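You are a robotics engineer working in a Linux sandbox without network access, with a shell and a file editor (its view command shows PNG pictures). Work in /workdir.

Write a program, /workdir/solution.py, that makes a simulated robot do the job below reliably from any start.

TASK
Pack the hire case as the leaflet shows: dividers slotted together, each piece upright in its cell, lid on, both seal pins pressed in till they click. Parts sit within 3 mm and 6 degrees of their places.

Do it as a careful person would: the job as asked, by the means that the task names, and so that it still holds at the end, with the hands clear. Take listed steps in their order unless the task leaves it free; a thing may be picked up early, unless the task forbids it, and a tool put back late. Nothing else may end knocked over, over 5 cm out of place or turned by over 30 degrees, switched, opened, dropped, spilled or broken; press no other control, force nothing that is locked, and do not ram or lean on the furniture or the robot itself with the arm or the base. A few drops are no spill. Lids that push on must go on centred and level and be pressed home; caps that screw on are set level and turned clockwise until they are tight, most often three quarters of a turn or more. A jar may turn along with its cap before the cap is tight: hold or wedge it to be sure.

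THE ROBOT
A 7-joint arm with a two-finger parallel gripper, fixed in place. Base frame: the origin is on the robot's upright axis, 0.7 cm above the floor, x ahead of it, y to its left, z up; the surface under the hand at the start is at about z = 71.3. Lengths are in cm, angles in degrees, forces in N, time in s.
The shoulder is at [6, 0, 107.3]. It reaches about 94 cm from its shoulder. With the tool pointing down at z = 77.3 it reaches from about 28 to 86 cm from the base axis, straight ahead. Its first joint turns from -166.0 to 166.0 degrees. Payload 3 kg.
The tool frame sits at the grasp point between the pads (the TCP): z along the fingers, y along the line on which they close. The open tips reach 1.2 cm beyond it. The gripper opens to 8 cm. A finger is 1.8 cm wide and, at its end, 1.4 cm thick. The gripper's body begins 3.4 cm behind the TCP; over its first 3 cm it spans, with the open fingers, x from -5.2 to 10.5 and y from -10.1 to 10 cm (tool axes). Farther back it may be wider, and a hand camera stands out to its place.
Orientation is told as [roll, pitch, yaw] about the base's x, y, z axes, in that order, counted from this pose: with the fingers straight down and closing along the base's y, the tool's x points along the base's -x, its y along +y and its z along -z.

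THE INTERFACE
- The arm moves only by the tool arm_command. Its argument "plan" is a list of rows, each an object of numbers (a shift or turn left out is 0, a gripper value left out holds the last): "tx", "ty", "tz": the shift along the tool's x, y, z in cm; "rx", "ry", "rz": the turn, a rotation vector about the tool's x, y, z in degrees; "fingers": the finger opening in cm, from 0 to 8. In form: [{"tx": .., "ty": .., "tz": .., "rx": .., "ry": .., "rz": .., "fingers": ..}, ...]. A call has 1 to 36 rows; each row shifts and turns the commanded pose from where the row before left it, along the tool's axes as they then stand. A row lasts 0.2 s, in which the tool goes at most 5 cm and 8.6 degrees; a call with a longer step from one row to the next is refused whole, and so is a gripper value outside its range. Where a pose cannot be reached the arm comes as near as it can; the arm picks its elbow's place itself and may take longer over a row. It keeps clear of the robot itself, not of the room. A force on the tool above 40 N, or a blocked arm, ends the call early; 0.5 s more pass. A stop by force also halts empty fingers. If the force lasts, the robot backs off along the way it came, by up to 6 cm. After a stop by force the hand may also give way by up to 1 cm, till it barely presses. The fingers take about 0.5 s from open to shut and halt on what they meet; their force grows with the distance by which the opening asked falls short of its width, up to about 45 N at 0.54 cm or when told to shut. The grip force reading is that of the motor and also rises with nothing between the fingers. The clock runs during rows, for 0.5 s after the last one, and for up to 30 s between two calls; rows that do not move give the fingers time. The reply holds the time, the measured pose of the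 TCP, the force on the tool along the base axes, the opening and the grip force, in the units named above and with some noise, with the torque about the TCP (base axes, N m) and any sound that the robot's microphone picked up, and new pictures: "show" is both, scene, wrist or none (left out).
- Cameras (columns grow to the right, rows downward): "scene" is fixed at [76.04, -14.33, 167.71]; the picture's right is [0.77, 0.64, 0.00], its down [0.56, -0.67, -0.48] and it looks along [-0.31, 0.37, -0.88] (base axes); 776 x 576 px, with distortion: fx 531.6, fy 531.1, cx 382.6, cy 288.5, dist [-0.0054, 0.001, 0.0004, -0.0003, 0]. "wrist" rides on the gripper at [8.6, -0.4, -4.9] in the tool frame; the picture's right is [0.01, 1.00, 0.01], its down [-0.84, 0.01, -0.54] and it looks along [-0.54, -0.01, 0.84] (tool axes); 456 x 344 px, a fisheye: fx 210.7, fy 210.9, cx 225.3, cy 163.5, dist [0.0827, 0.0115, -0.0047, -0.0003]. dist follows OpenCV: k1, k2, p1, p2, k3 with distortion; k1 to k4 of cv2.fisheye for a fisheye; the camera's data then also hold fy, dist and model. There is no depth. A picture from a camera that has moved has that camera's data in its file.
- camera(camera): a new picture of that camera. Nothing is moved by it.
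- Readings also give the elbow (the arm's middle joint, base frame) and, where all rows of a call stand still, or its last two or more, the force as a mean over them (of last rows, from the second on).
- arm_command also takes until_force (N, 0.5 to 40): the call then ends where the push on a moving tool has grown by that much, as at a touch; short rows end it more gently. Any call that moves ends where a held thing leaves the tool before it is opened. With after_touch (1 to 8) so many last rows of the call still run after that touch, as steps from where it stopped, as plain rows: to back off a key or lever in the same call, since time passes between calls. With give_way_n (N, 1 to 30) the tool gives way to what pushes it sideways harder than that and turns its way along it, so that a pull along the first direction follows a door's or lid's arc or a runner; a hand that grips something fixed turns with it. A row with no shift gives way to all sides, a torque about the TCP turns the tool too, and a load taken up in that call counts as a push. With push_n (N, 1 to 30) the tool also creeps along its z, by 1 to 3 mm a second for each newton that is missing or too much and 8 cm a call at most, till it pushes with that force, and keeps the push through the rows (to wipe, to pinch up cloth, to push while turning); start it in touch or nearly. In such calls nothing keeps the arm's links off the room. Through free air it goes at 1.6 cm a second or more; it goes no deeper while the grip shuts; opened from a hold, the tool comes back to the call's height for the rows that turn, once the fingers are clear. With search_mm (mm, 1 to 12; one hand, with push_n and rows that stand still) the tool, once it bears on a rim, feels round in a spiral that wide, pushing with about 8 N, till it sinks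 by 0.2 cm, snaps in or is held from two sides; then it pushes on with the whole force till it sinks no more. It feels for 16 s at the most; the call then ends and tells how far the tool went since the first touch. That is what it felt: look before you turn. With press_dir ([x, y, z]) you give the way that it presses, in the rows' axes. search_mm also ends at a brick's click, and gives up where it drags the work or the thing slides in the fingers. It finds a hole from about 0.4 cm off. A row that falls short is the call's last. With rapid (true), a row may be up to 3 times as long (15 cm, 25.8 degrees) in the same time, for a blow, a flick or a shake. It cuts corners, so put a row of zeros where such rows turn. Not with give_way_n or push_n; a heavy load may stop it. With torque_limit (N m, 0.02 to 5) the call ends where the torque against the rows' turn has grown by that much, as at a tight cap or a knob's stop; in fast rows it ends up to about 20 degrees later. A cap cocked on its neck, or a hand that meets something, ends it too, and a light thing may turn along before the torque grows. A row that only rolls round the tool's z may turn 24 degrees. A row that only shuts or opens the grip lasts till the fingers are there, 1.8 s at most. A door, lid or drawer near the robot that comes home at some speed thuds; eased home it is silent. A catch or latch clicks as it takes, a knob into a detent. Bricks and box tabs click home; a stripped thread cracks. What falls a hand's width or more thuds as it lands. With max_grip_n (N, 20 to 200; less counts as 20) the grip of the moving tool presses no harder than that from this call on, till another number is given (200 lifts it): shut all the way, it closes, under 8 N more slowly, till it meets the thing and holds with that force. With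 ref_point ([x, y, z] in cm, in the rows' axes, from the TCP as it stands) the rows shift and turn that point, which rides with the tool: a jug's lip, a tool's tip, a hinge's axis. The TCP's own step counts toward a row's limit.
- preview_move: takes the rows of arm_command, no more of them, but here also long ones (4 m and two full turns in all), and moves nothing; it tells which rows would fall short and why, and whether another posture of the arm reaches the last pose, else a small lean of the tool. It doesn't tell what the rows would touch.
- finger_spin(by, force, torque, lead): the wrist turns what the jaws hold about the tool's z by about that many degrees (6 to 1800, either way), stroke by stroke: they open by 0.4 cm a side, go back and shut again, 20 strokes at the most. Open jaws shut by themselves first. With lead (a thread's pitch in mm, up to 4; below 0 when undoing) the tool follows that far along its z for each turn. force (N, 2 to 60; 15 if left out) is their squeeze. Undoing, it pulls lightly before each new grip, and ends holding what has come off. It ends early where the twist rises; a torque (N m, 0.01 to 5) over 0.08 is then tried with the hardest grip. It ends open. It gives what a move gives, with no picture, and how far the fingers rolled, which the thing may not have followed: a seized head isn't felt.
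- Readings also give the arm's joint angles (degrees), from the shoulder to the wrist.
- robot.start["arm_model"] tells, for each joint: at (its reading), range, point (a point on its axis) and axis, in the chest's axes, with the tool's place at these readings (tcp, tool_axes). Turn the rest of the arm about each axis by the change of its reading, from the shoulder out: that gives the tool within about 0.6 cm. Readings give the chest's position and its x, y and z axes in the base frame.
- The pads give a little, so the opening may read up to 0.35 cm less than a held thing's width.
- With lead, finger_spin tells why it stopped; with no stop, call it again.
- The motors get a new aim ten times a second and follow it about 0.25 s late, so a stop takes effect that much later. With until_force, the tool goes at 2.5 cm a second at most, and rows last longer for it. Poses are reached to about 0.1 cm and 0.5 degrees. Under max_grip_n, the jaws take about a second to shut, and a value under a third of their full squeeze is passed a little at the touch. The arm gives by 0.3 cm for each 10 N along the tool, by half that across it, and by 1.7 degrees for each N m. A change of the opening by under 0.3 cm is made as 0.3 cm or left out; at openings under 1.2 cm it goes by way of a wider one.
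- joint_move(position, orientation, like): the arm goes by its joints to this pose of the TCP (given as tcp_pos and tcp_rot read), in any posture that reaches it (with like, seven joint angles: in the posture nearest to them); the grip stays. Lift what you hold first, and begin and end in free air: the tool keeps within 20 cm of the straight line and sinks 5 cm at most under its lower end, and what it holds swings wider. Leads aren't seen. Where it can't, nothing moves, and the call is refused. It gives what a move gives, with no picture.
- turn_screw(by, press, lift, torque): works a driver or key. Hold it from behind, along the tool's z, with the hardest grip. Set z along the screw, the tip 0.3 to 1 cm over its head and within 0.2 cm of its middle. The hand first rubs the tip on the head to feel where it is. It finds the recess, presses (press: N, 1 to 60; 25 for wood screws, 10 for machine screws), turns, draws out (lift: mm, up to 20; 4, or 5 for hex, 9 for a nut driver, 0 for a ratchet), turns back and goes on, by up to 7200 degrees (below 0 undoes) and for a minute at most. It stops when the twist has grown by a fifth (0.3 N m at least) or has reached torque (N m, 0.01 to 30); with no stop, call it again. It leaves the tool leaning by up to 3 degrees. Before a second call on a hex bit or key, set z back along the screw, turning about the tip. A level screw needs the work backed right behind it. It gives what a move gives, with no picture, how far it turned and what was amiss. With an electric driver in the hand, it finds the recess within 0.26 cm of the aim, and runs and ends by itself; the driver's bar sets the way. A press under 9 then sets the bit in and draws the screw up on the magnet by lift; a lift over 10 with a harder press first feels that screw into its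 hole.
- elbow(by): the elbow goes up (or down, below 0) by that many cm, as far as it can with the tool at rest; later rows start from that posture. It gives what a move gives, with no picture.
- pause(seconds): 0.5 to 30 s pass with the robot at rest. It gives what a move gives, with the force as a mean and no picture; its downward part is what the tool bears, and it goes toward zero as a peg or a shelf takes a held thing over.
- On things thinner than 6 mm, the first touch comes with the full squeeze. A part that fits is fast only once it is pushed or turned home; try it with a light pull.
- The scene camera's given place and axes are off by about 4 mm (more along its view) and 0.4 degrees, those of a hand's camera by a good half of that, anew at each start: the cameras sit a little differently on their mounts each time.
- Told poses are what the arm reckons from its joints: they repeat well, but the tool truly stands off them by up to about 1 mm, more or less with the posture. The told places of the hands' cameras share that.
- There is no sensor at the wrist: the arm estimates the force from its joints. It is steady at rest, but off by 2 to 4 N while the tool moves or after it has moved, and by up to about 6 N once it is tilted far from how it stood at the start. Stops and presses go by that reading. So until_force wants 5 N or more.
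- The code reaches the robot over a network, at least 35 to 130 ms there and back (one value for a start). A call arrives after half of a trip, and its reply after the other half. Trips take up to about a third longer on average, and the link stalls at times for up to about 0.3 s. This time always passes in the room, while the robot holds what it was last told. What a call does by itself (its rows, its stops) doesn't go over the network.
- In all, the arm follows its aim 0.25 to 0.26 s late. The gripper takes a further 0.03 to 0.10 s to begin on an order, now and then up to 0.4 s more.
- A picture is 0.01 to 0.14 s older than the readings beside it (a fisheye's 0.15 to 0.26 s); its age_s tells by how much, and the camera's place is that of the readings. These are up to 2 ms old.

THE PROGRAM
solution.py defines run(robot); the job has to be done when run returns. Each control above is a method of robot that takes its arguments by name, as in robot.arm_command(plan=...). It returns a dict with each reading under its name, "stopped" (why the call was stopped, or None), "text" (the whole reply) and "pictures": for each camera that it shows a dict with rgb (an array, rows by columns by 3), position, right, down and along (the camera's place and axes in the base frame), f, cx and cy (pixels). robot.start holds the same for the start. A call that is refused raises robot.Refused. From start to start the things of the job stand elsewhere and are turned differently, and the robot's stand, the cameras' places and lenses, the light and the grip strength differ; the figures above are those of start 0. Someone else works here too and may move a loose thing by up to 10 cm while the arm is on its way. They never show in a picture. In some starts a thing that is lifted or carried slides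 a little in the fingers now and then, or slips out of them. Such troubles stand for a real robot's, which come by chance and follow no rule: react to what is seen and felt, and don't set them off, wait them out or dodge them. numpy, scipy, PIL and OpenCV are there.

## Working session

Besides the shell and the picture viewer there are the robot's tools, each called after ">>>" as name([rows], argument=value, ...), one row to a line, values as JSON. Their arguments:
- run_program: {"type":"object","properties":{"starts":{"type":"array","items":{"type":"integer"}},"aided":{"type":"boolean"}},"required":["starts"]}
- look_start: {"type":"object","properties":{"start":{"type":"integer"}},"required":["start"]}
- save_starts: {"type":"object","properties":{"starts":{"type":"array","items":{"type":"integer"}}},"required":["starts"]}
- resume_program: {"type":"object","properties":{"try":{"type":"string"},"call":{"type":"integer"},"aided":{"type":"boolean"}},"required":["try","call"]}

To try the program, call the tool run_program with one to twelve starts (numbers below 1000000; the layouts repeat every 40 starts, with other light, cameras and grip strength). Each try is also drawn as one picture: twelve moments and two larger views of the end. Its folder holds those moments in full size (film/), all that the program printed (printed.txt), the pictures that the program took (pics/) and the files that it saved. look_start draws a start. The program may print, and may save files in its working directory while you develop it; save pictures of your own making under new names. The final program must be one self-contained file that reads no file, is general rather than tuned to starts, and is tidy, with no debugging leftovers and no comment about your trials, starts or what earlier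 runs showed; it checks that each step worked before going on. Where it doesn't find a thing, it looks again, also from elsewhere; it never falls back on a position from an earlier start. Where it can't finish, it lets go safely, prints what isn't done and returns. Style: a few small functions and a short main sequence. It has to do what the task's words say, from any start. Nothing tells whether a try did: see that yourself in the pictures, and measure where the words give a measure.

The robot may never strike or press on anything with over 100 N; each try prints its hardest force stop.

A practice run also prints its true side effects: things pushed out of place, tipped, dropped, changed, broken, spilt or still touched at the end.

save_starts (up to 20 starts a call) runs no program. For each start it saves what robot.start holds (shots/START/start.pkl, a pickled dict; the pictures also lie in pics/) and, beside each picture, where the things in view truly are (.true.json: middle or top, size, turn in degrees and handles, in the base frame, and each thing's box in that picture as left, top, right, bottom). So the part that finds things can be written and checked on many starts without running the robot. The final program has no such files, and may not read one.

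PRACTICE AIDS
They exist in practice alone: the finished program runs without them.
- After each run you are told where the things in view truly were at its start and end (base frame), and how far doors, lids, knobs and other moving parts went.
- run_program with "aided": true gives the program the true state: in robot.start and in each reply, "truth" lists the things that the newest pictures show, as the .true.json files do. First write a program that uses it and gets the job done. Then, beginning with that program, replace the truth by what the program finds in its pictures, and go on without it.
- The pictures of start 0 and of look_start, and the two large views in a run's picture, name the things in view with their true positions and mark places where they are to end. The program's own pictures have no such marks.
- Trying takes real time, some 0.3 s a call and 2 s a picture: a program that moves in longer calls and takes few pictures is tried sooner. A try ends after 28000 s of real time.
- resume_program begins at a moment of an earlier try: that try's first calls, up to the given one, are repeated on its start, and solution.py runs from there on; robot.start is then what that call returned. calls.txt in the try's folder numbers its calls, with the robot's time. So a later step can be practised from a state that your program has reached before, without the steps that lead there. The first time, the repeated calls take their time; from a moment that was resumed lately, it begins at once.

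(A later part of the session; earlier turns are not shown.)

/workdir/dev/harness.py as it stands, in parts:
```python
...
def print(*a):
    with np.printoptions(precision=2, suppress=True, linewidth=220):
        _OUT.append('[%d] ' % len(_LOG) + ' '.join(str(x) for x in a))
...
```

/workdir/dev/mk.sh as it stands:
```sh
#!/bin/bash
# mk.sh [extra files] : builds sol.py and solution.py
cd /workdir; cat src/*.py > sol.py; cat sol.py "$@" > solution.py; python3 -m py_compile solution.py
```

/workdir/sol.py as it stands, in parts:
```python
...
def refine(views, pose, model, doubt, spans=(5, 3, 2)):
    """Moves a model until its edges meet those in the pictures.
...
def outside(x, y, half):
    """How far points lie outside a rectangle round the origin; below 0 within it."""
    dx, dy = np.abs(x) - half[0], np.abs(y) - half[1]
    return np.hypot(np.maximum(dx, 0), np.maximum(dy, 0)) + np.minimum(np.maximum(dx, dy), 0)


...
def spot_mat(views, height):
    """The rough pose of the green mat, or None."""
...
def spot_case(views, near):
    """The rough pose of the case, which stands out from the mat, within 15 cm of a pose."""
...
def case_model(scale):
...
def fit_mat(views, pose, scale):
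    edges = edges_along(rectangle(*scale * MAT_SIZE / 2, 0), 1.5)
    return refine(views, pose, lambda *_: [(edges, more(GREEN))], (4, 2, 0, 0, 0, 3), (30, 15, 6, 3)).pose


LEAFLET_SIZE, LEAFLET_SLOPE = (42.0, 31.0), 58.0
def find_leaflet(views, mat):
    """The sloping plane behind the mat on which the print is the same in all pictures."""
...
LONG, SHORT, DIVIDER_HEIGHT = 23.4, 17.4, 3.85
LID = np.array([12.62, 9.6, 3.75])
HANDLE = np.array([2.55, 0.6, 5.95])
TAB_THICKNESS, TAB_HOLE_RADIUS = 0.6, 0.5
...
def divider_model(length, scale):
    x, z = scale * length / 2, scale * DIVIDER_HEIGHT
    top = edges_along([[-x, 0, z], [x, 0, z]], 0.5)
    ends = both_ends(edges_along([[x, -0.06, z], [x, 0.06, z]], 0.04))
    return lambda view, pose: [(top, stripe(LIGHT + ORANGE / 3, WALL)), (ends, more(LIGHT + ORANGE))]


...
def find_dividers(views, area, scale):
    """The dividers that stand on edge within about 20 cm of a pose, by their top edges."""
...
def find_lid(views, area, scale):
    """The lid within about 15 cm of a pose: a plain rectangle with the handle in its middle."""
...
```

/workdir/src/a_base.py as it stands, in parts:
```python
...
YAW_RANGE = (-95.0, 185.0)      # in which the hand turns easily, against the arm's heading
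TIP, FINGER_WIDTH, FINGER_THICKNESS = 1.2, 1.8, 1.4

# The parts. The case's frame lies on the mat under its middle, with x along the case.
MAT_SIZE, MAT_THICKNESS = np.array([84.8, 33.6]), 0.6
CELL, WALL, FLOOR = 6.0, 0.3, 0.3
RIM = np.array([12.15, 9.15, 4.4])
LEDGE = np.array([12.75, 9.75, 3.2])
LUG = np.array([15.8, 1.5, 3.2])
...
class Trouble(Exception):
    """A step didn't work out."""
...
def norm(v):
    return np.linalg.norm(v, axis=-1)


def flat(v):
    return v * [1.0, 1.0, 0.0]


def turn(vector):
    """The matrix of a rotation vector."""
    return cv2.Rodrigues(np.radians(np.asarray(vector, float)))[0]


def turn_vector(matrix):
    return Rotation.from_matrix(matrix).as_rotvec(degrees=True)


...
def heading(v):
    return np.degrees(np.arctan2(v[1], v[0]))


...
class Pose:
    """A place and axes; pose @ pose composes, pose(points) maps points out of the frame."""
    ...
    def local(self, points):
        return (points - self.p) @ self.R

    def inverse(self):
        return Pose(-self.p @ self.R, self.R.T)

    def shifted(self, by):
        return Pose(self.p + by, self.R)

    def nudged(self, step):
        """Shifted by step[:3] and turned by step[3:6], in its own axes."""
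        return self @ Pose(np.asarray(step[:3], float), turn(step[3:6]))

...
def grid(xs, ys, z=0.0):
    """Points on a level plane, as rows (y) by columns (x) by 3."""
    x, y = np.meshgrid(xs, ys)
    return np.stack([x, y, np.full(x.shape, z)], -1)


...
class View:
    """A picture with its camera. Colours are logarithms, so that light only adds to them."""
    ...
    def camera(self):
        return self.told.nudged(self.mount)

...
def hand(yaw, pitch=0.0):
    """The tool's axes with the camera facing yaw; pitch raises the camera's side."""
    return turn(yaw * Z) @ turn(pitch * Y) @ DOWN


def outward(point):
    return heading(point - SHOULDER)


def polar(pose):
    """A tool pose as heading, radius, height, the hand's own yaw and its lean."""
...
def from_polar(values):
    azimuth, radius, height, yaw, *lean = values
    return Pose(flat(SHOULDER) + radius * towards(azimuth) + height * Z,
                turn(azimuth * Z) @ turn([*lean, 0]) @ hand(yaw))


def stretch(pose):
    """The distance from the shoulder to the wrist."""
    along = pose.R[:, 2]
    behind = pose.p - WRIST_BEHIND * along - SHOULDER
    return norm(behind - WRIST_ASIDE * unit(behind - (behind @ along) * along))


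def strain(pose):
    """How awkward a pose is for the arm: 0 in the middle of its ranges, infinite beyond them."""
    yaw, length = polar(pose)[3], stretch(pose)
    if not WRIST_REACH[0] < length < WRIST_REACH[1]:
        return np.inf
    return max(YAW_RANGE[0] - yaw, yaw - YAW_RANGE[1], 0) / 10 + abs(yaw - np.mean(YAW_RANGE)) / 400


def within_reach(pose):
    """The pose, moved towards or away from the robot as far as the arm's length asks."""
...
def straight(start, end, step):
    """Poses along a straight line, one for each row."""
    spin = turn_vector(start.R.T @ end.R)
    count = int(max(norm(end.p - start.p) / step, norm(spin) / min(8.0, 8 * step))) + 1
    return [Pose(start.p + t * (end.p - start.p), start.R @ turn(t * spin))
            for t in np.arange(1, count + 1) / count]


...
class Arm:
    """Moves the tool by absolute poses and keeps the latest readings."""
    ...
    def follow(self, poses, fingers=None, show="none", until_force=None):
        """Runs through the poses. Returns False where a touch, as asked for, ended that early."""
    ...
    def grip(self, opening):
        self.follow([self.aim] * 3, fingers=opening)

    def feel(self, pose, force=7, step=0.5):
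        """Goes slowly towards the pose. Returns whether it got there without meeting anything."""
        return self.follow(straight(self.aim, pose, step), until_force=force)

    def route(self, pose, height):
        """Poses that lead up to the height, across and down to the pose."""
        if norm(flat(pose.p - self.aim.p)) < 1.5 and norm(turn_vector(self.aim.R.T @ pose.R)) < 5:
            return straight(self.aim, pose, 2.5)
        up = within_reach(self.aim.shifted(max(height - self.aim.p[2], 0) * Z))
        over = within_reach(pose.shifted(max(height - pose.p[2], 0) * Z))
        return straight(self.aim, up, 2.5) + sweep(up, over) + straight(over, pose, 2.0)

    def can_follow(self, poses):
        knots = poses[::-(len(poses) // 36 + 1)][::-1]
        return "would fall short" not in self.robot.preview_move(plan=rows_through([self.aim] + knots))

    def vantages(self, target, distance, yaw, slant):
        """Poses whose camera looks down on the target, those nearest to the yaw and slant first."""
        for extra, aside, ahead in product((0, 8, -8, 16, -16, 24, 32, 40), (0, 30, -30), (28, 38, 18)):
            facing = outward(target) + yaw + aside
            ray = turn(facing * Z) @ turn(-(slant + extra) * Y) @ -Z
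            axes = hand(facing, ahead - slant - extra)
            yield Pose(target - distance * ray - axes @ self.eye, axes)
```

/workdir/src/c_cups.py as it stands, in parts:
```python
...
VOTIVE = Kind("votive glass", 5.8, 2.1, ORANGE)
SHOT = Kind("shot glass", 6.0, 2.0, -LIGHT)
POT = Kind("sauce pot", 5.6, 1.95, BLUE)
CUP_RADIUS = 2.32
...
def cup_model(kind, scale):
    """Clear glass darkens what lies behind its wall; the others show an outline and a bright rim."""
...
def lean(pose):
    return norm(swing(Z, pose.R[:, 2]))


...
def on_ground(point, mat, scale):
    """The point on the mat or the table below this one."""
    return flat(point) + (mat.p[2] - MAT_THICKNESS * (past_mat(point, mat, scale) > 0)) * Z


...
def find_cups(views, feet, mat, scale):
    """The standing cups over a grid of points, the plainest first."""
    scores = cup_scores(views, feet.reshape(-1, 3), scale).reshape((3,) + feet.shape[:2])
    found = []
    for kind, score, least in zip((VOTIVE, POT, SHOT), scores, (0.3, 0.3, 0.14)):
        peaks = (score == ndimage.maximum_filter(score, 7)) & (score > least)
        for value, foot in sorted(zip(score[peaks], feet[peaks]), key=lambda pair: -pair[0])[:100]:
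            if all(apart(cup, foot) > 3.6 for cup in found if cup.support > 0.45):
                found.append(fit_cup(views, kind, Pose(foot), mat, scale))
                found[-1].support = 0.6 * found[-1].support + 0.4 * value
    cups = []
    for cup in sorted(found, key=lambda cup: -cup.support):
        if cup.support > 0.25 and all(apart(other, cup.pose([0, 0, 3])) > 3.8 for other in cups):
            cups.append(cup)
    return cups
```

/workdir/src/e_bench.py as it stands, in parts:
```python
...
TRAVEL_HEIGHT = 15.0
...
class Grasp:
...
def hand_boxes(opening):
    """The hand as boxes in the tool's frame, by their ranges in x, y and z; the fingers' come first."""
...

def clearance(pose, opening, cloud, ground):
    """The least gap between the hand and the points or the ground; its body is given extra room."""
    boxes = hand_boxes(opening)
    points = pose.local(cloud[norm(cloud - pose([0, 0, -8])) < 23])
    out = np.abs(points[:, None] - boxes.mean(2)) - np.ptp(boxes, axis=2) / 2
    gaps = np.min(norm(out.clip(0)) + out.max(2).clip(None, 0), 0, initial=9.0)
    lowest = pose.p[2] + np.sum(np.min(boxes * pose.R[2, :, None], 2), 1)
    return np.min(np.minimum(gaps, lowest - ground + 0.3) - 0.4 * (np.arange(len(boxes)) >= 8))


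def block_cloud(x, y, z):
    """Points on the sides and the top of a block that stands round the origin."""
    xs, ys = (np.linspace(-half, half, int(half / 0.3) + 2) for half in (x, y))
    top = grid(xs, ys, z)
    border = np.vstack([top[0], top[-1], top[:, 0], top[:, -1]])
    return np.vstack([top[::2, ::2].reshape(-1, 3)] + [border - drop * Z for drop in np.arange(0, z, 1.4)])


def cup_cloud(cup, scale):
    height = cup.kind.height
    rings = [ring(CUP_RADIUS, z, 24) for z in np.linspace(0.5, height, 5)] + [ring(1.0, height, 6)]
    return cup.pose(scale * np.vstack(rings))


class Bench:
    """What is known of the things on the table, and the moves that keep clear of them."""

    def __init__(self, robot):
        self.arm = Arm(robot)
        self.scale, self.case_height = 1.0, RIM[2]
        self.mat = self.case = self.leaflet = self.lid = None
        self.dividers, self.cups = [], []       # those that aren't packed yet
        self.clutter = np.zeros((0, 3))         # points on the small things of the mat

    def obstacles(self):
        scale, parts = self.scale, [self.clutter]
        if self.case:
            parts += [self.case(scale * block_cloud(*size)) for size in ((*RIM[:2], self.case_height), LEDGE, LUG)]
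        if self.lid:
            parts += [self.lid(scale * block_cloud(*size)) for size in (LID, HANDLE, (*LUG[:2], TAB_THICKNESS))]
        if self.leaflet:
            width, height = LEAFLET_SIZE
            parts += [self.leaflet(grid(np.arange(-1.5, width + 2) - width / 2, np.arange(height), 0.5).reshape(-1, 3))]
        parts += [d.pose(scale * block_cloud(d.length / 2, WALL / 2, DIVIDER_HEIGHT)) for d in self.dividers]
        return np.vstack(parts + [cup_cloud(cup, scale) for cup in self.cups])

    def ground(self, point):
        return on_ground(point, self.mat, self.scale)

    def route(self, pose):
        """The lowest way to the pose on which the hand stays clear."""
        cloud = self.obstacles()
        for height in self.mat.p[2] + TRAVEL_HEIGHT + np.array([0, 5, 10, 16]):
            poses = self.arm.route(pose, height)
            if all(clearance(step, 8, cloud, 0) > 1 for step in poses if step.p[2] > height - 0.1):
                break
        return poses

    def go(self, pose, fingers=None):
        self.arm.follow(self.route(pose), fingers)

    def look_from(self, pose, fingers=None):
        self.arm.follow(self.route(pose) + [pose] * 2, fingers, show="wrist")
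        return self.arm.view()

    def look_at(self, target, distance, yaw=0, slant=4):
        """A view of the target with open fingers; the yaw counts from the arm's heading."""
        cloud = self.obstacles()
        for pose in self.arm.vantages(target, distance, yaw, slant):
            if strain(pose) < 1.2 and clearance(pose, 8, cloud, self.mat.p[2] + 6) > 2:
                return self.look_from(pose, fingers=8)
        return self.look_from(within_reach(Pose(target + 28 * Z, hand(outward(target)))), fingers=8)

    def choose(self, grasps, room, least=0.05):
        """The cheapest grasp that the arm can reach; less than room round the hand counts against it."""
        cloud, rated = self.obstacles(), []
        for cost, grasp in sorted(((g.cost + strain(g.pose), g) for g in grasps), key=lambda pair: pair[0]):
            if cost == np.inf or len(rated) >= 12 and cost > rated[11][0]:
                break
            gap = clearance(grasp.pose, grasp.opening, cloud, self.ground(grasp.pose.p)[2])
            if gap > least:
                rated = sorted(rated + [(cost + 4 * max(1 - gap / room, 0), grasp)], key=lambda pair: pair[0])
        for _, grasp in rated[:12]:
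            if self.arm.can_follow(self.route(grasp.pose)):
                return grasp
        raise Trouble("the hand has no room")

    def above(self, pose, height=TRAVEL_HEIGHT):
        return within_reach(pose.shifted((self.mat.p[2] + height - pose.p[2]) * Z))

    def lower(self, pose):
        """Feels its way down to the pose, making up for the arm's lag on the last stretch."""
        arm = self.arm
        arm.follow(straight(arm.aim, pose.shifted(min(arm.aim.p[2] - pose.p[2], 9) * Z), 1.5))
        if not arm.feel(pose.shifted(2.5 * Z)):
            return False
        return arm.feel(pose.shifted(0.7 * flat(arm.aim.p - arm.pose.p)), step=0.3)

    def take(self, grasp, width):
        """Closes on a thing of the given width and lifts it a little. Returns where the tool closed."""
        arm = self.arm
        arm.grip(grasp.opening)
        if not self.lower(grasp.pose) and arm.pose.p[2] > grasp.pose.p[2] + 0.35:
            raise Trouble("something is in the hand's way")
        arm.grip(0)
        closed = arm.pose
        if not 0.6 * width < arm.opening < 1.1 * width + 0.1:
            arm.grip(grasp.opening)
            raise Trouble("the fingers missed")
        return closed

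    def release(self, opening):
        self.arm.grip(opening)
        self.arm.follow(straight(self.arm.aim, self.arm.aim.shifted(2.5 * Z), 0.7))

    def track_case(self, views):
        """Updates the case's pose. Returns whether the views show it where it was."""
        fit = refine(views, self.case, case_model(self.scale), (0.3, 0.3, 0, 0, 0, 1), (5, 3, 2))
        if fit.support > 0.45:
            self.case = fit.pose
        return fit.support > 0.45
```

View /tmp/a.png

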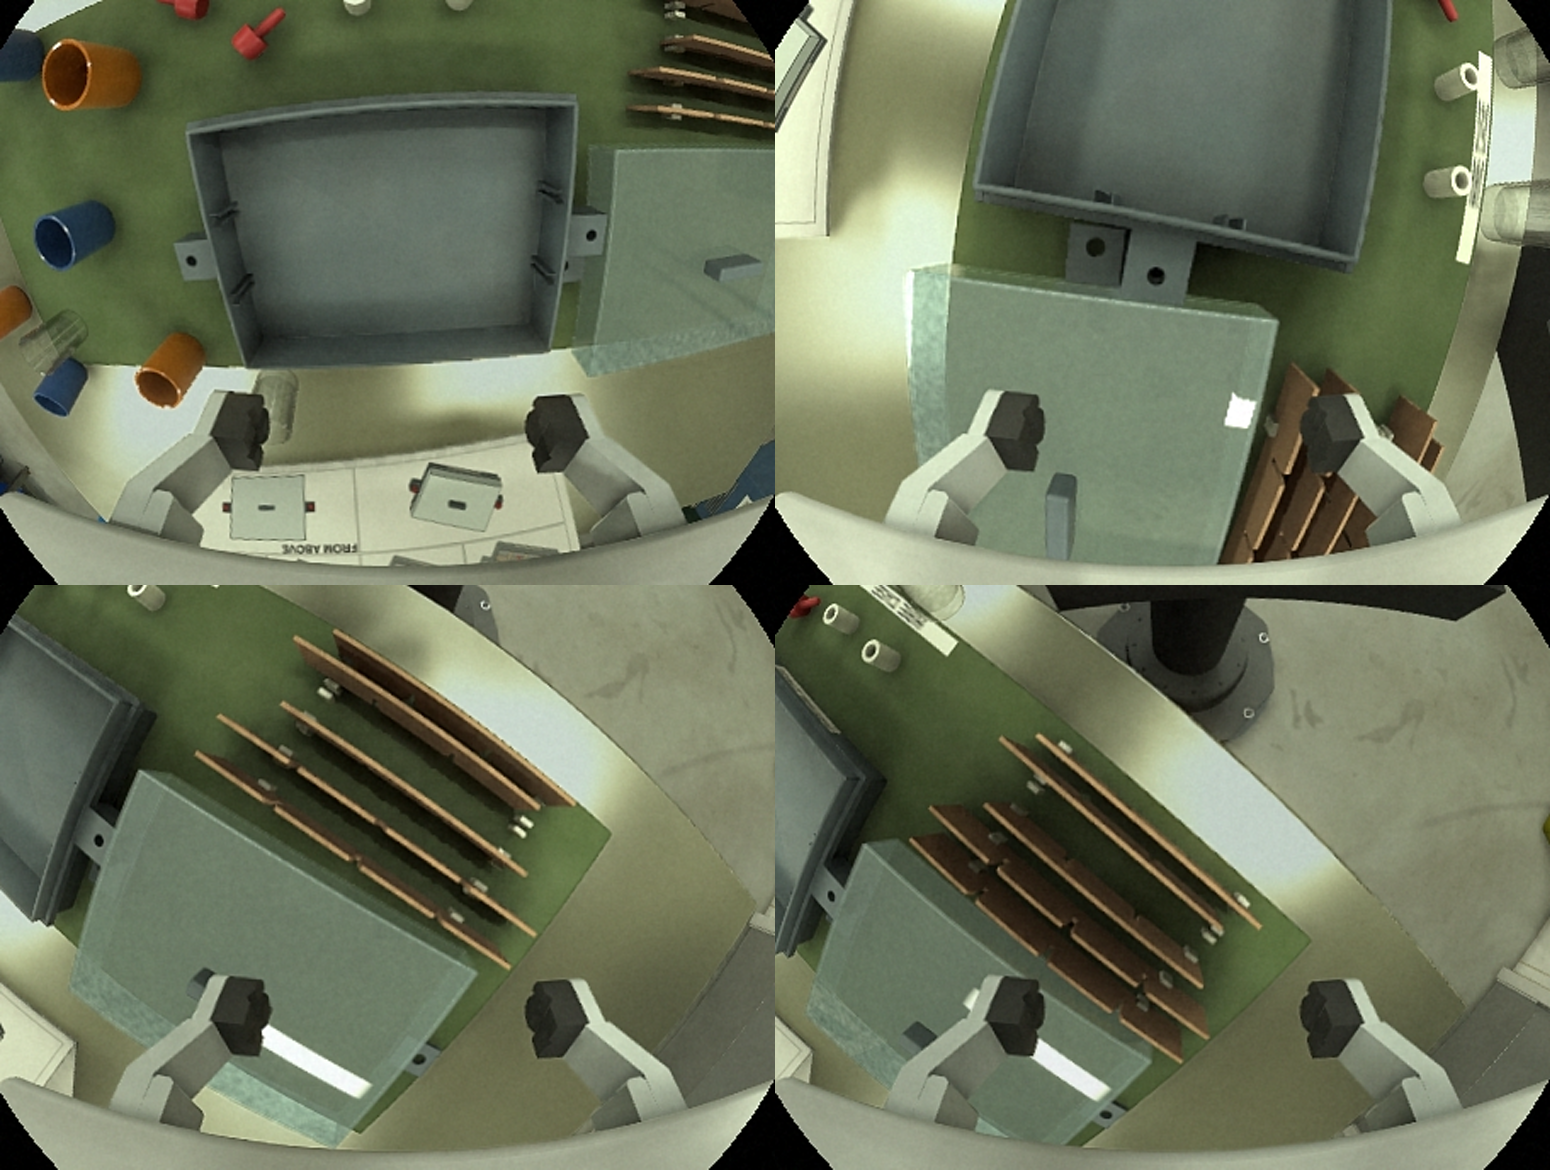

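```bash
cd /workdir && python3 - <<'E'
import re
p='src/e_bench.py'; s=open(p).read()
a=s.index('def clearance'); b=s.index('def block_cloud')
s=s[:a]+'''def gaps(pose, opening, cloud, ground):
    """How far each finger and the hand's body, which is given extra room, stay off the points and the ground."""
    boxes = hand_boxes(opening)
    points = pose.local(cloud[norm(cloud - pose([0, 0, -8])) < 23])
    out = np.abs(points[:, None] - boxes.mean(2)) - np.ptp(boxes, axis=2) / 2
    lowest = pose.p[2] + np.sum(np.min(boxes * pose.R[2, :, None], 2), 1)
    free = np.minimum(np.min(norm(out.clip(0)) + out.max(2).clip(None, 0), 0, initial=9.0), 4 * (lowest - ground))
    return np.array([free[:8:2].min(), free[1:8:2].min(), free[8:].min() - 0.3])


'''+s[b:]
a=s.index('class Bench')
s=s[:a]+'''class Bench:
    """What is known of the things on the table, and the moves that keep clear of them."""

    def __init__(self, robot):
        self.arm = Arm(robot)
        self.scale = 1.0
        self.mat = self.case = self.leaflet = self.lid = None
        self.dividers, self.cups = [], []       # those that aren't packed yet
        self.packed = []                        # the cups in the case
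        self.clutter = np.zeros((0, 3))         # points on the small things of the mat

    def obstacles(self):
        scale, parts = self.scale, [self.clutter]
        if self.case:
            parts += [self.case(scale * block_cloud(*size)) for size in (RIM, LEDGE, LUG)]
        if self.lid:
            parts += [self.lid(scale * block_cloud(*size)) for size in (LID, HANDLE, (*LUG[:2], TAB_THICKNESS))]
        if self.leaflet:
            width, height = LEAFLET_SIZE
            parts += [self.leaflet(grid(np.arange(-1.5, width + 2) - width / 2, np.arange(height), 0.5).reshape(-1, 3))]
        parts += [d.pose(scale * block_cloud(d.length / 2, WALL / 2, DIVIDER_HEIGHT)) for d in self.dividers]
        return np.vstack(parts + [cup_cloud(cup, scale) for cup in self.cups + self.packed])

    def ground(self, point):
        return on_ground(point, self.mat, self.scale)

    def at(self, x, y, z=0.0, yaw=0.0):
        """A pose that is given in the case's frame and in nominal lengths."""
        return self.case.nudged([*self.scale * np.array([x, y, z]), 0, 0, yaw])

    def route(self, pose):
        """The lowest way to the pose on which the hand stays clear."""
        cloud = self.obstacles()
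        cloud = cloud[cloud[:, 2] > self.mat.p[2] + TRAVEL_HEIGHT - 6]
        for height in self.mat.p[2] + TRAVEL_HEIGHT + np.array([0, 5, 10, 16]):
            poses = self.arm.route(pose, height)
            if all(gaps(step, 8, cloud, 0).min() > 1 for step in poses if step.p[2] > height - 0.1):
                break
        return poses

    def go(self, pose, fingers=None):
        self.arm.follow(self.route(pose), fingers)

    def look_from(self, pose, fingers=None):
        self.arm.follow(self.route(pose) + [pose] * 2, fingers, show="wrist")
        return self.arm.view()

    def look_at(self, target, distance, yaw=0, slant=4):
        """A view of the target with open fingers; the yaw counts from the arm's heading."""
        cloud = self.obstacles()
        for pose in self.arm.vantages(target, distance, yaw, slant):
            if strain(pose) < 1.2 and gaps(pose, 8, cloud, self.mat.p[2] + 7).min() > 2:
                return self.look_from(pose, fingers=8)
        return self.look_from(within_reach(Pose(target + 28 * Z, hand(outward(target)))), fingers=8)

    def choose(self, grasps, room):
        """The cheapest grasp that the arm can reach; less than room round the hand counts against it."""
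        cloud, rated = self.obstacles(), []
        for cost, grasp in sorted(((g.cost + strain(g.pose), g) for g in grasps), key=lambda pair: pair[0]):
            if cost == np.inf or len(rated) >= 12 and cost > rated[11][0]:
                break
            free = gaps(grasp.pose, grasp.opening, cloud, self.ground(grasp.pose.p)[2])
            if free.min() > 0.05:
                cost += 3 * np.sum(np.clip(1 - free / room, 0, 1) ** 2)
                rated = sorted(rated + [(cost, grasp)], key=lambda pair: pair[0])
        for _, grasp in rated[:12]:
            if self.arm.can_follow(self.route(grasp.pose)):
                return grasp
        raise Trouble("the hand has no room")

    def above(self, pose, height=TRAVEL_HEIGHT):
        return within_reach(pose.shifted((self.mat.p[2] + height - pose.p[2]) * Z))

    def lower(self, pose):
        """Feels its way down to the pose, making up for the arm's lag on the last stretch."""
        arm = self.arm
        if not arm.feel(pose.shifted(2 * Z)):
            return False
        return arm.feel(pose.shifted(0.7 * flat(arm.aim.p - arm.pose.p)), step=0.3)

    def take(self, grasp, width):
        """Closes on a thing of the given width. Returns the thing's pose in the tool's frame."""
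        arm = self.arm
        if abs(arm.opening - grasp.opening) > 0.1:
            arm.grip(grasp.opening)
        if not self.lower(grasp.pose) and arm.pose.p[2] > grasp.pose.p[2] + 0.35:
            raise Trouble("something is in the hand's way")
        arm.grip(0)
        if not 0.5 * width < arm.opening < 1.1 * width + 0.1:
            arm.grip(grasp.opening)
            raise Trouble("the fingers missed")
        error = grasp.pose.inverse() @ arm.pose
        kept = Pose(error.p * [1, 0, 1], turn(turn_vector(error.R) * Y))    # the pads square up the rest
        return (grasp.pose @ kept).inverse() @ grasp.thing.pose

    def release(self, opening):
        self.arm.grip(opening)
        self.arm.shift(3 * Z)

    def track_case(self, views):
        """Updates the case's pose. Returns whether the views show it about where it was."""
        fit = refine(views, self.case, case_model(self.scale), (0.3, 0.3, 0, 0, 0, 1), (5, 3, 2))
        print("track", self.case.local(fit.pose.p), round(fit.pose.yaw - self.case.yaw, 2), round(fit.support, 2))  #D
        if fit.support > 0.45:
            self.case = fit.pose
        return fit.support > 0.45
'''
open(p,'w').write(s)
p='src/a_base.py'; s=open(p).read()
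s=s.replace('''    def route(self, pose, height):''','''    def shift(self, by, step=0.7):
        self.follow(straight(self.aim, self.aim.shifted(by), step))

    def sink(self, depth, force=6, step=0.2):
        """Goes down until it meets something, by the depth at most. Returns whether it did."""
        return not self.feel(self.aim.shifted(-depth * Z), force, step)

    def route(self, pose, height):''')
s=s.replace("TIP, FINGER_WIDTH, FINGER_THICKNESS = 1.2, 1.8, 1.4\n","TIP, FINGER_WIDTH, FINGER_THICKNESS = 1.2, 1.8, 1.4\nROUGH_WORK_HEIGHT = 72.0\n")
open(p,'w').write(s)
E
cat > src/f_case.py <<'E'


# ---------------------------------------------------------------- step 1: the case

def locate_mat(bench):
    """Finds the mat in the scene camera's picture or, failing that, in views from the hand."""
    arm = bench.arm
    scene = View(arm.robot.camera(camera="scene")["pictures"]["scene"])
    views = [scene]
    for azimuth in (60, 20, -20, -60):
        bench.mat = spot_mat(views, ROUGH_WORK_HEIGHT)
        if bench.mat:
            return scene
        high = from_polar([azimuth, 50, ROUGH_WORK_HEIGHT + 40, 0, 0, 0])
        arm.follow(arm.route(high, high.p[2]) + [high] * 2, show="wrist")
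        views.append(arm.view())
    raise Trouble("the mat isn't to be seen")


def study_case(bench):
    """Measures the case from all sides, which also tells how the hand's camera sits, and feels its floor."""
    arm, model, mount_doubt = bench.arm, case_model(1), (0.2, 0.2, 0.3, 0.3, 0.3, 0.3)
    scene = locate_mat(bench)
    views = [bench.look_at(bench.mat.p, 40, slant=12)]
    case = refine(views, spot_case(views, bench.mat), model, (1, 1, 1, 0, 0, 3), (6, 4, 2)).pose
    behind = [bench.look_at(bench.mat([12 * side, 26, 8]), 40, 25 * side, 40) for side in (1, -1)]
    bench.leaflet = find_leaflet([scene, *views, *behind], bench.mat)
    for distance, yaw, slant in ((27, -90, 5), (24, 0, 20), (27, 90, 5), (24, 170, 20)):
        views.append(bench.look_at(case([0, 0, 4]), distance, yaw, slant))
    fit = refine(views, case, model, (1, 1, 2, 0, 0, 3, 0.04, *mount_doubt), (8, 5, 3, 2))
    print("case", fit.pose.p, fit.growth, fit.support, arm.mount, "leaflet", fit.pose.local(bench.leaflet.p))  #D
    if fit.support < 0.5:
        arm.mount[:] = 0
        raise Trouble("the case isn't to be seen")
    views += [bench.look_at(fit.pose([13 * side, 0, 4]), 15, -90 * side) for side in (-1, 1)]
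    bench.go(Pose(fit.pose([0, 0, 8]), hand(outward(fit.pose.p))), fingers=0)
    if arm.sink(5.5, step=0.5) or not arm.sink(2.5):
        raise Trouble("the case's floor isn't where it seemed to be")
    case = fit.pose.shifted((arm.pose.p[2] - TIP - FLOOR - fit.pose.p[2]) * Z)
    print("floor", case.p - fit.pose.p, arm.reply["ft_force"])  #D
    arm.shift(7 * Z, 1.5)
    final = refine(views, case, case_model(fit.growth), (0.3, 0.3, 0, 0, 0, 1, 0.01, *mount_doubt), (3, 2, 2))
    bench.case, bench.scale = final.pose, fit.growth * final.growth
    bench.mat = fit_mat(views[:5], bench.mat.shifted((case.p[2] - bench.mat.p[2]) * Z), bench.scale)
    print("case", bench.case.p, bench.scale, final.support, arm.mount, "mat", bench.case.local(bench.mat.p))  #D
    _pk.dump((bench.case.p, bench.case.R, bench.scale, arm.mount), open("cal.pkl", "wb"))  #D
E
cat > src/g_dividers.py <<'E'


# ---------------------------------------------------------------- step 2: the dividers

DIVIDER_PLACES = [(LONG, 0, 3, 0), (LONG, 0, -3, 0), (SHORT, 0, 0, 90), (SHORT, -6, 0, 90), (SHORT, 6, 0, 90)]
STORE_X = -30.0         # the end of the mat on which the lid and the dividers are laid out


def survey_store(bench):
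    views = [bench.look_at(bench.at(STORE_X, y).p, distance) for y, distance in ((4, 28), (-11, 23), (-19, 23))]
    bench.lid = find_lid(views[:2], bench.at(STORE_X, 4), bench.scale).pose
    bench.dividers = find_dividers(views[1:], bench.at(STORE_X, -14), bench.scale)
    print("store", bench.case.local(bench.lid.p), [(d.length, bench.case.local(d.pose.p)[:2], round(d.support, 2)) for d in bench.dividers])  #D


def divider_grasps(divider, scale):
    """Grasps of the top edge: best in the middle, worst where the fingers can't follow it into the case."""
    end = scale * divider.length / 2
    for x in np.r_[0, 1, np.arange(end + 0.3, 1.5, -0.3)]:
        hindered = x > end - 2.2 or divider.length == SHORT and abs(x - scale * CELL / 2) < 1.5
        height = scale * DIVIDER_HEIGHT + TIP - (1.2 if hindered else 1.8)
        for side, yaw, opening in product((1, -1), (0, 180), (1.6, 1.0, 0.7)):
            pose = divider.pose @ Pose(np.array([side * x, 0, height]), hand(yaw))
            yield Grasp(pose, opening, x / 8 + 2 * hindered + 2 * max(x + 0.9 - end, 0), divider)


def take_divider(bench, length):
    """Picks a divider out of its clips after a close look along it. Returns its pose in the hand."""
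    if not any(divider.length == length for divider in bench.dividers):
        survey_store(bench)
    grasp = bench.choose([g for d in bench.dividers if d.length == length for g in divider_grasps(d, bench.scale)], 0.6)
    divider = grasp.thing
    over = Pose(divider.pose([0, 0, 16]), grasp.pose.R).nudged([-6, 0, 0, 0, 0, 0])
    view = bench.look_from(within_reach(over), fingers=8)
    fit = refine([view], divider.pose, divider_model(length, bench.scale), (0.3, 0.2, 0, 0, 0, 1), (4, 2))
    print("divider", length, "grasp", divider.pose.local(grasp.pose.p), grasp.opening, polar(grasp.pose), "relook", divider.pose.local(fit.pose.p), round(fit.pose.yaw - divider.pose.yaw, 2), round(fit.support, 2))  #D
    if fit.support < 0.5:
        raise Trouble("the divider has moved")
    grasp.pose, divider.pose = fit.pose @ divider.pose.inverse() @ grasp.pose, fit.pose
    bench.go(bench.above(grasp.pose, 9), fingers=grasp.opening)
    held = bench.take(grasp, WALL)
    bench.dividers.remove(divider)
    bench.arm.shift(3 * Z, 0.5)
    return held


def way_in(place, length, scale):
    """A divider's poses on its way past the rim: one corner dips in, moves up to the wall, and the other follows."""
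    corner, rim = scale * length / 2, scale * (RIM[2] - FLOOR)
    steps = ((-0.25, 0.8, 4), (-0.25, -0.5, 4), (0.12, -0.5, 4), (0.12, -0.35, 0), (0, -0.7, 0))
    return [place.nudged([corner + x, 0, rim + z, 0, tilt, 0]) @ Pose(-corner * X) for x, z, tilt in steps]


def slot_divider(bench, length, x, y, yaw):
    arm = bench.arm
    held = take_divider(bench, length)
    yaw = min((yaw, yaw + 180), key=lambda angle: strain(bench.at(x, y, FLOOR, angle) @ held.inverse()))
    over = Pose(bench.case([0, 0, 17]), (bench.at(x, y, FLOOR, yaw) @ held.inverse()).R)
    if not bench.track_case([bench.look_from(over)]):
        raise Trouble("the case has moved")
    place = bench.at(x, y, FLOOR, yaw)
    knots = [pose @ held.inverse() for pose in way_in(place, length, bench.scale)]
    bench.go(knots[0].shifted(3 * Z))
    bench.lower(knots[0])
    lag = arm.aim.p - knots[0].p
    print("  over", place.local((arm.pose @ held).p), turn_vector(place.R.T @ (arm.pose @ held).R), lag)  #D
    if all(arm.feel(knot.shifted(lag), 6, 0.25) for knot in knots[1:]):
        print("  in", place.local((arm.pose @ held).p), turn_vector(place.R.T @ (arm.pose @ held).R), arm.reply["ft_force"])  #D
        arm.sink(RIM[2])
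    short_by = place.local((arm.pose @ held).p)[2]
    print("  down", place.local((arm.pose @ held).p), turn_vector(place.R.T @ (arm.pose @ held).R), arm.reply["ft_force"], arm.opening, arm.reply.get("heard"))  #D
    bench.release(1.6)


def pack_dividers(bench):
    for place in DIVIDER_PLACES:
        slot_divider(bench, *place)
E
cat > src/h_cups.py <<'E'


# ---------------------------------------------------------------- step 3: the pieces

CUP_PLACES = ([(VOTIVE, x, 0) for x in (-9, -3, 3, 9)] + [(SHOT, x, y) for y in (6, -6) for x in (-3, 3)]
              + [(POT, x, y) for y in (6, -6) for x in (-9, 9)])
TABLE_SPOTS = ((-8, -17), (14, -17), (36, -17), (36, 6), (16, 8), (-8, 8))


def survey_cups(bench):
    views = [bench.look_at(bench.at(x, y).p, 27) for x, y in TABLE_SPOTS]
    feet = bench.case(grid(np.arange(-24, 54, 0.45), np.arange(-29, 26, 0.45), -0.2))
    cups = [cup for cup in find_cups(views, feet, bench.mat, bench.scale)
            if outside(*bench.case.local(cup.pose.p)[:2], bench.scale * RIM) > 1]
    bench.cups = []
    for cup in cups:
        if sum(other.kind is cup.kind for other in bench.cups + bench.packed) < 4:
            bench.cups.append(cup)
    print("cups", [(c.kind.name[:2], *bench.case.local(c.pose.p)[:2].round(1).tolist(), round(lean(c.pose)), round(float(c.support), 2)) for c in cups])  #D


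def cup_grasps(cup, scale):
    """Grasps of the part that stands out of the case; a leaning hand reaches farther."""
    lowest = scale * (RIM[2] - FLOOR) + 0.25
    for pitch in (0, 15, -15, 28, -28, 40, 50):
        height = lowest + TIP * np.cos(np.radians(pitch)) + FINGER_WIDTH / 2 * np.sin(np.radians(abs(pitch)))
        for yaw, slack in product(range(0, 360, 15), (2.6, 1.0)):
            pose = cup.pose @ Pose(height * Z, hand(yaw, pitch))
            yield Grasp(pose, 2 * scale * CUP_RADIUS + slack, abs(pitch) / 12, cup)


def take_cup(bench, cups):
    """Picks the handiest of the cups after a close look. Returns it and its pose in the hand."""
    grasp = bench.choose([grasp for cup in cups for grasp in cup_grasps(cup, bench.scale)], 1.2)
    cup = grasp.thing
    views = [bench.look_from(bench.above(grasp.pose, 13), fingers=grasp.opening)]
    fit = refine(views, cup.pose, cup_model(cup.kind, bench.scale), (0.3, 0.3), (5, 3, 2))
    print(cup.kind.name, bench.case.local(cup.pose.p), round(lean(cup.pose)), "grasp", polar(grasp.pose), round(grasp.opening, 1), "relook", fit.pose.p - cup.pose.p, round(fit.support, 2))  #D
    if fit.support < 0.35 or norm(fit.pose.p - cup.pose.p) > 0.6:
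        raise Trouble(f"the {cup.kind.name} has moved")
    grasp.pose, cup.pose = grasp.pose.shifted(fit.pose.p - cup.pose.p), fit.pose
    return cup, bench.take(grasp, 2 * bench.scale * CUP_RADIUS)


def pack_cup(bench, kind, x, y):
    arm = bench.arm
    if not any(cup.kind is kind for cup in bench.cups):
        survey_cups(bench)
    cup, held = take_cup(bench, [cup for cup in bench.cups if cup.kind is kind])
    bench.cups.remove(cup)
    arm.shift(2 * Z)
    across = heading(held.R[1])
    opening = 2 * bench.scale * CUP_RADIUS + 1.2
    put = bench.choose([Grasp(bench.at(x, y, FLOOR, yaw - across) @ held.inverse(), opening)
                        for yaw in (45, 135, 225, 315)], 1.0).pose
    bench.look_from(bench.above(put, 13))
    if bench.lower(put.shifted(0.4 * Z)):
        arm.sink(1.2, step=0.12)
    print("  down", bench.at(x, y, FLOOR).local((arm.pose @ held).p), polar(put), arm.reply["ft_force"], arm.opening, arm.reply.get("heard"))  #D
    bench.release(opening)
    cup.pose = bench.at(x, y, FLOOR)
    bench.packed.append(cup)
    bench.look_at(cup.pose([0, 0, 6]), 14, polar(put)[3], 0)


def pack_cups(bench):
    for place in CUP_PLACES:
        persist(bench, pack_cup, *place)
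E
cat > src/z_main.py <<'E'


# ---------------------------------------------------------------- the job

def persist(bench, action, *arguments, tries=4):
    """Does an action; after trouble, it looks at the table afresh and does it again."""
    for left in reversed(range(tries)):
        try:
            return action(bench, *arguments)
        except Trouble as trouble:
            print("TROUBLE", trouble)  #D
            if not left:
                raise
            bench.dividers, bench.cups = [], []


def run(robot):
    bench = Bench(robot)
    study_case(bench)
    pack_dividers(bench)
    pack_cups(bench)
    for yaw in (-90, 0, 90):
        bench.look_at(bench.case([0, 0, 4]), 24, yaw)
E
sed -i 's/if cup.support > 0.25 and/if cup.support > 0.28 and/' src/c_cups.py
dev/mk.sh dev/harness.py
```

```text
(no output)
```

>>> run_program(starts=[1,2], aided=true)

```text
start 1: the program ran to its end; ended at 367 s after 154 calls; force stops 0; side effects: hc votive1 is still touched; picture: runs/011_start1/film.png
truly, at the start (base frame, cm): long divider middle [16.4, 62.9, 75.3], turned 143.0 degrees; long divider middle [16.9, 66.2, 75.3], turned 139.0 degrees; short divider middle [11.0, 57.9, 75.3], turned 139.0 degrees; short divider middle [12.0, 60.5, 75.3], turned 139.0 degrees; short divider middle [13.6, 62.4, 75.3], turned 139.0 degrees; shot glass middle [63.7, 35.3, 76.3], turned -47.0 degrees; shot glass middle [65.4, 12.6, 75.8], turned -161.0 degrees; shot glass middle [76.7, 45.3, 75.8], turned 125.0 degrees; shot glass middle [57.8, 32.7, 76.3], turned 163.0 degrees; votive glass middle [52.4, 18.4, 76.0], turned 61.0 degrees; votive glass middle [46.0, 23.1, 75.9], turned -38.0 degrees; votive glass middle [84.5, 35.8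, 75.7], turned 131.0 degrees; votive glass middle [64.1, 51.6, 76.2], turned -140.0 degrees; sauce pot middle [37.2, 34.4, 76.1], turned 40.0 degrees; sauce pot middle [70.8, 18.5, 75.6], turned -76.0 degrees; sauce pot middle [79.3, 29.9, 75.6], turned 146.0 degrees
truly, at the end (base frame, cm): long divider middle [43.0, 51.7, 75.6], turned 140.0 degrees; long divider middle [46.7, 56.1, 75.6], turned 140.0 degrees; short divider middle [44.8, 54.0, 75.6], turned 50.0 degrees; short divider middle [40.4, 57.7, 75.6], turned 50.0 degrees; short divider middle [49.2, 50.2, 75.6], turned 50.0 degrees; shot glass middle [63.7, 35.3, 76.3], turned -47.0 degrees; shot glass middle [65.4, 12.6, 75.8], turned -161.0 degrees; shot glass middle [76.7, 45.3, 75.8], turned 125.0 degrees; shot glass middle [57.8, 32.7, 76.3], turned 163.0 degrees; votive glass middle [52.4, 18.4, 76.0], turned 61.0 degrees; votive glass middle [44.5, 21.9, 77.7], turned -43.0 degrees; votive glass middle [84.5, 35.8, 75.7], turned 131.0 degrees; votive glass middle [64.1, 51.6, 76.2], turned -140.0 degrees; sauce pot middle [37.2, 34.4, 76.1], turned 40.0 degrees; sauce pot middle [70.8, 18.5, 75.6], turned -76.0 degrees; sauce pot middle [79.3, 29.9, 75.6], turned 146.0 degrees
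h, *arguments)
  File "solution.py", line 1172, in pack_cup
    put = bench.choose([Grasp(bench.at(x, y, FLOOR, yaw - across) @ held.inverse(), opening)
          ~~~~~~~~~~~~^^^^^^^^^^^^^^^^^^^^^^^^^^^^^^^^^^^^^^^^^^^^^^^^^^^^^^^^^^^^^^^^^^^^^^
                        for yaw in (45, 135, 225, 315)], 1.0).pose
                        ^^^^^^^^^^^^^^^^^^^^^^^^^^^^^^^^^^^^^
  File "solution.py", line 958, in choose
    raise Trouble("the hand has no room")
<run_path>.Trouble: the hand has no room

cpu 27 calls 155 pics 53

start 2: the program ran to its end; ended at 604 s after 285 calls; force stops 0; side effects: none; picture: runs/011_start2/film.png
truly, at the start (base frame, cm): long divider middle [17.8, 44.6, 74.3], turned 130.0 degrees; long divider middle [19.8, 46.3, 74.3], turned 130.0 degrees; short divider middle [13.6, 38.6, 74.3], turned 133.0 degrees; short divider middle [13.9, 41.3, 74.3], turned 130.0 degrees; short divider middle [15.8, 43.0, 74.3], turned 130.0 degrees; shot glass middle [44.8, 7.0, 75.3], turned -14.0 degrees; shot glass middle [59.5, 35.4, 75.0], turned -49.0 degrees; shot glass middle [67.1, 26.5, 75.0], turned -80.0 degrees; shot glass middle [69.3, 2.4, 75.3], turned 77.0 degrees; votive glass middle [45.6, -5.7, 75.0], turned -16.0 degrees; votive glass middle [61.6, 16.2, 75.2], turned -75.0 degrees; votive glass middle [37.6, 7.3, 75.2], turned -137.0 degrees; votive glass middle [76.3, -2.7, 74.7], turned 136.0 degrees; sauce pot middle [58.1, -16.2, 74.6], turned 156.0 degrees; sauce pot middle [61.0, 0.0, 75.1], turned 82.0 degrees; sauce pot middle [80.1, 10.8, 74.9], turned -31.0 degrees
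truly, at the end (base frame, cm): long divider middle [43.6, 27.0, 74.7], turned 130.0 degrees; long divider middle [48.1, 30.8, 74.7], turned 130.0 degrees; short divider middle [49.7, 24.4, 74.7], turned 40.0 degrees; short divider middle [42.1, 33.4, 74.7], turned 40.0 degrees; short divider middle [45.9, 28.9, 74.7], turned 40.0 degrees; shot glass middle [52.2, 30.4, 75.7], turned 11.0 degrees; shot glass middle [43.2, 22.8, 75.7], turned -25.0 degrees; shot glass middle [39.4, 27.2, 75.7], turned -56.0 degrees; shot glass middle [48.5, 35.0, 75.7], turned 116.0 degrees; votive glass middle [44.0, 31.0, 75.6], turned 39.0 degrees; votive glass middle [40.1, 35.7, 75.6], turned -51.0 degrees; votive glass middle [47.8, 26.6, 75.6], turned -97.0 degrees; votive glass middle [51.5, 22.0, 75.6], turned -154.0 degrees; sauce pot middle [44.6, 39.6, 75.5], turned -149.0 degrees; sauce pot middle [35.5, 32.0, 75.5], turned 151.0 degrees; sauce pot middle [56.1, 25.9, 75.5], turned -6.0 degrees
cpu 14 calls 286 pics 70
```

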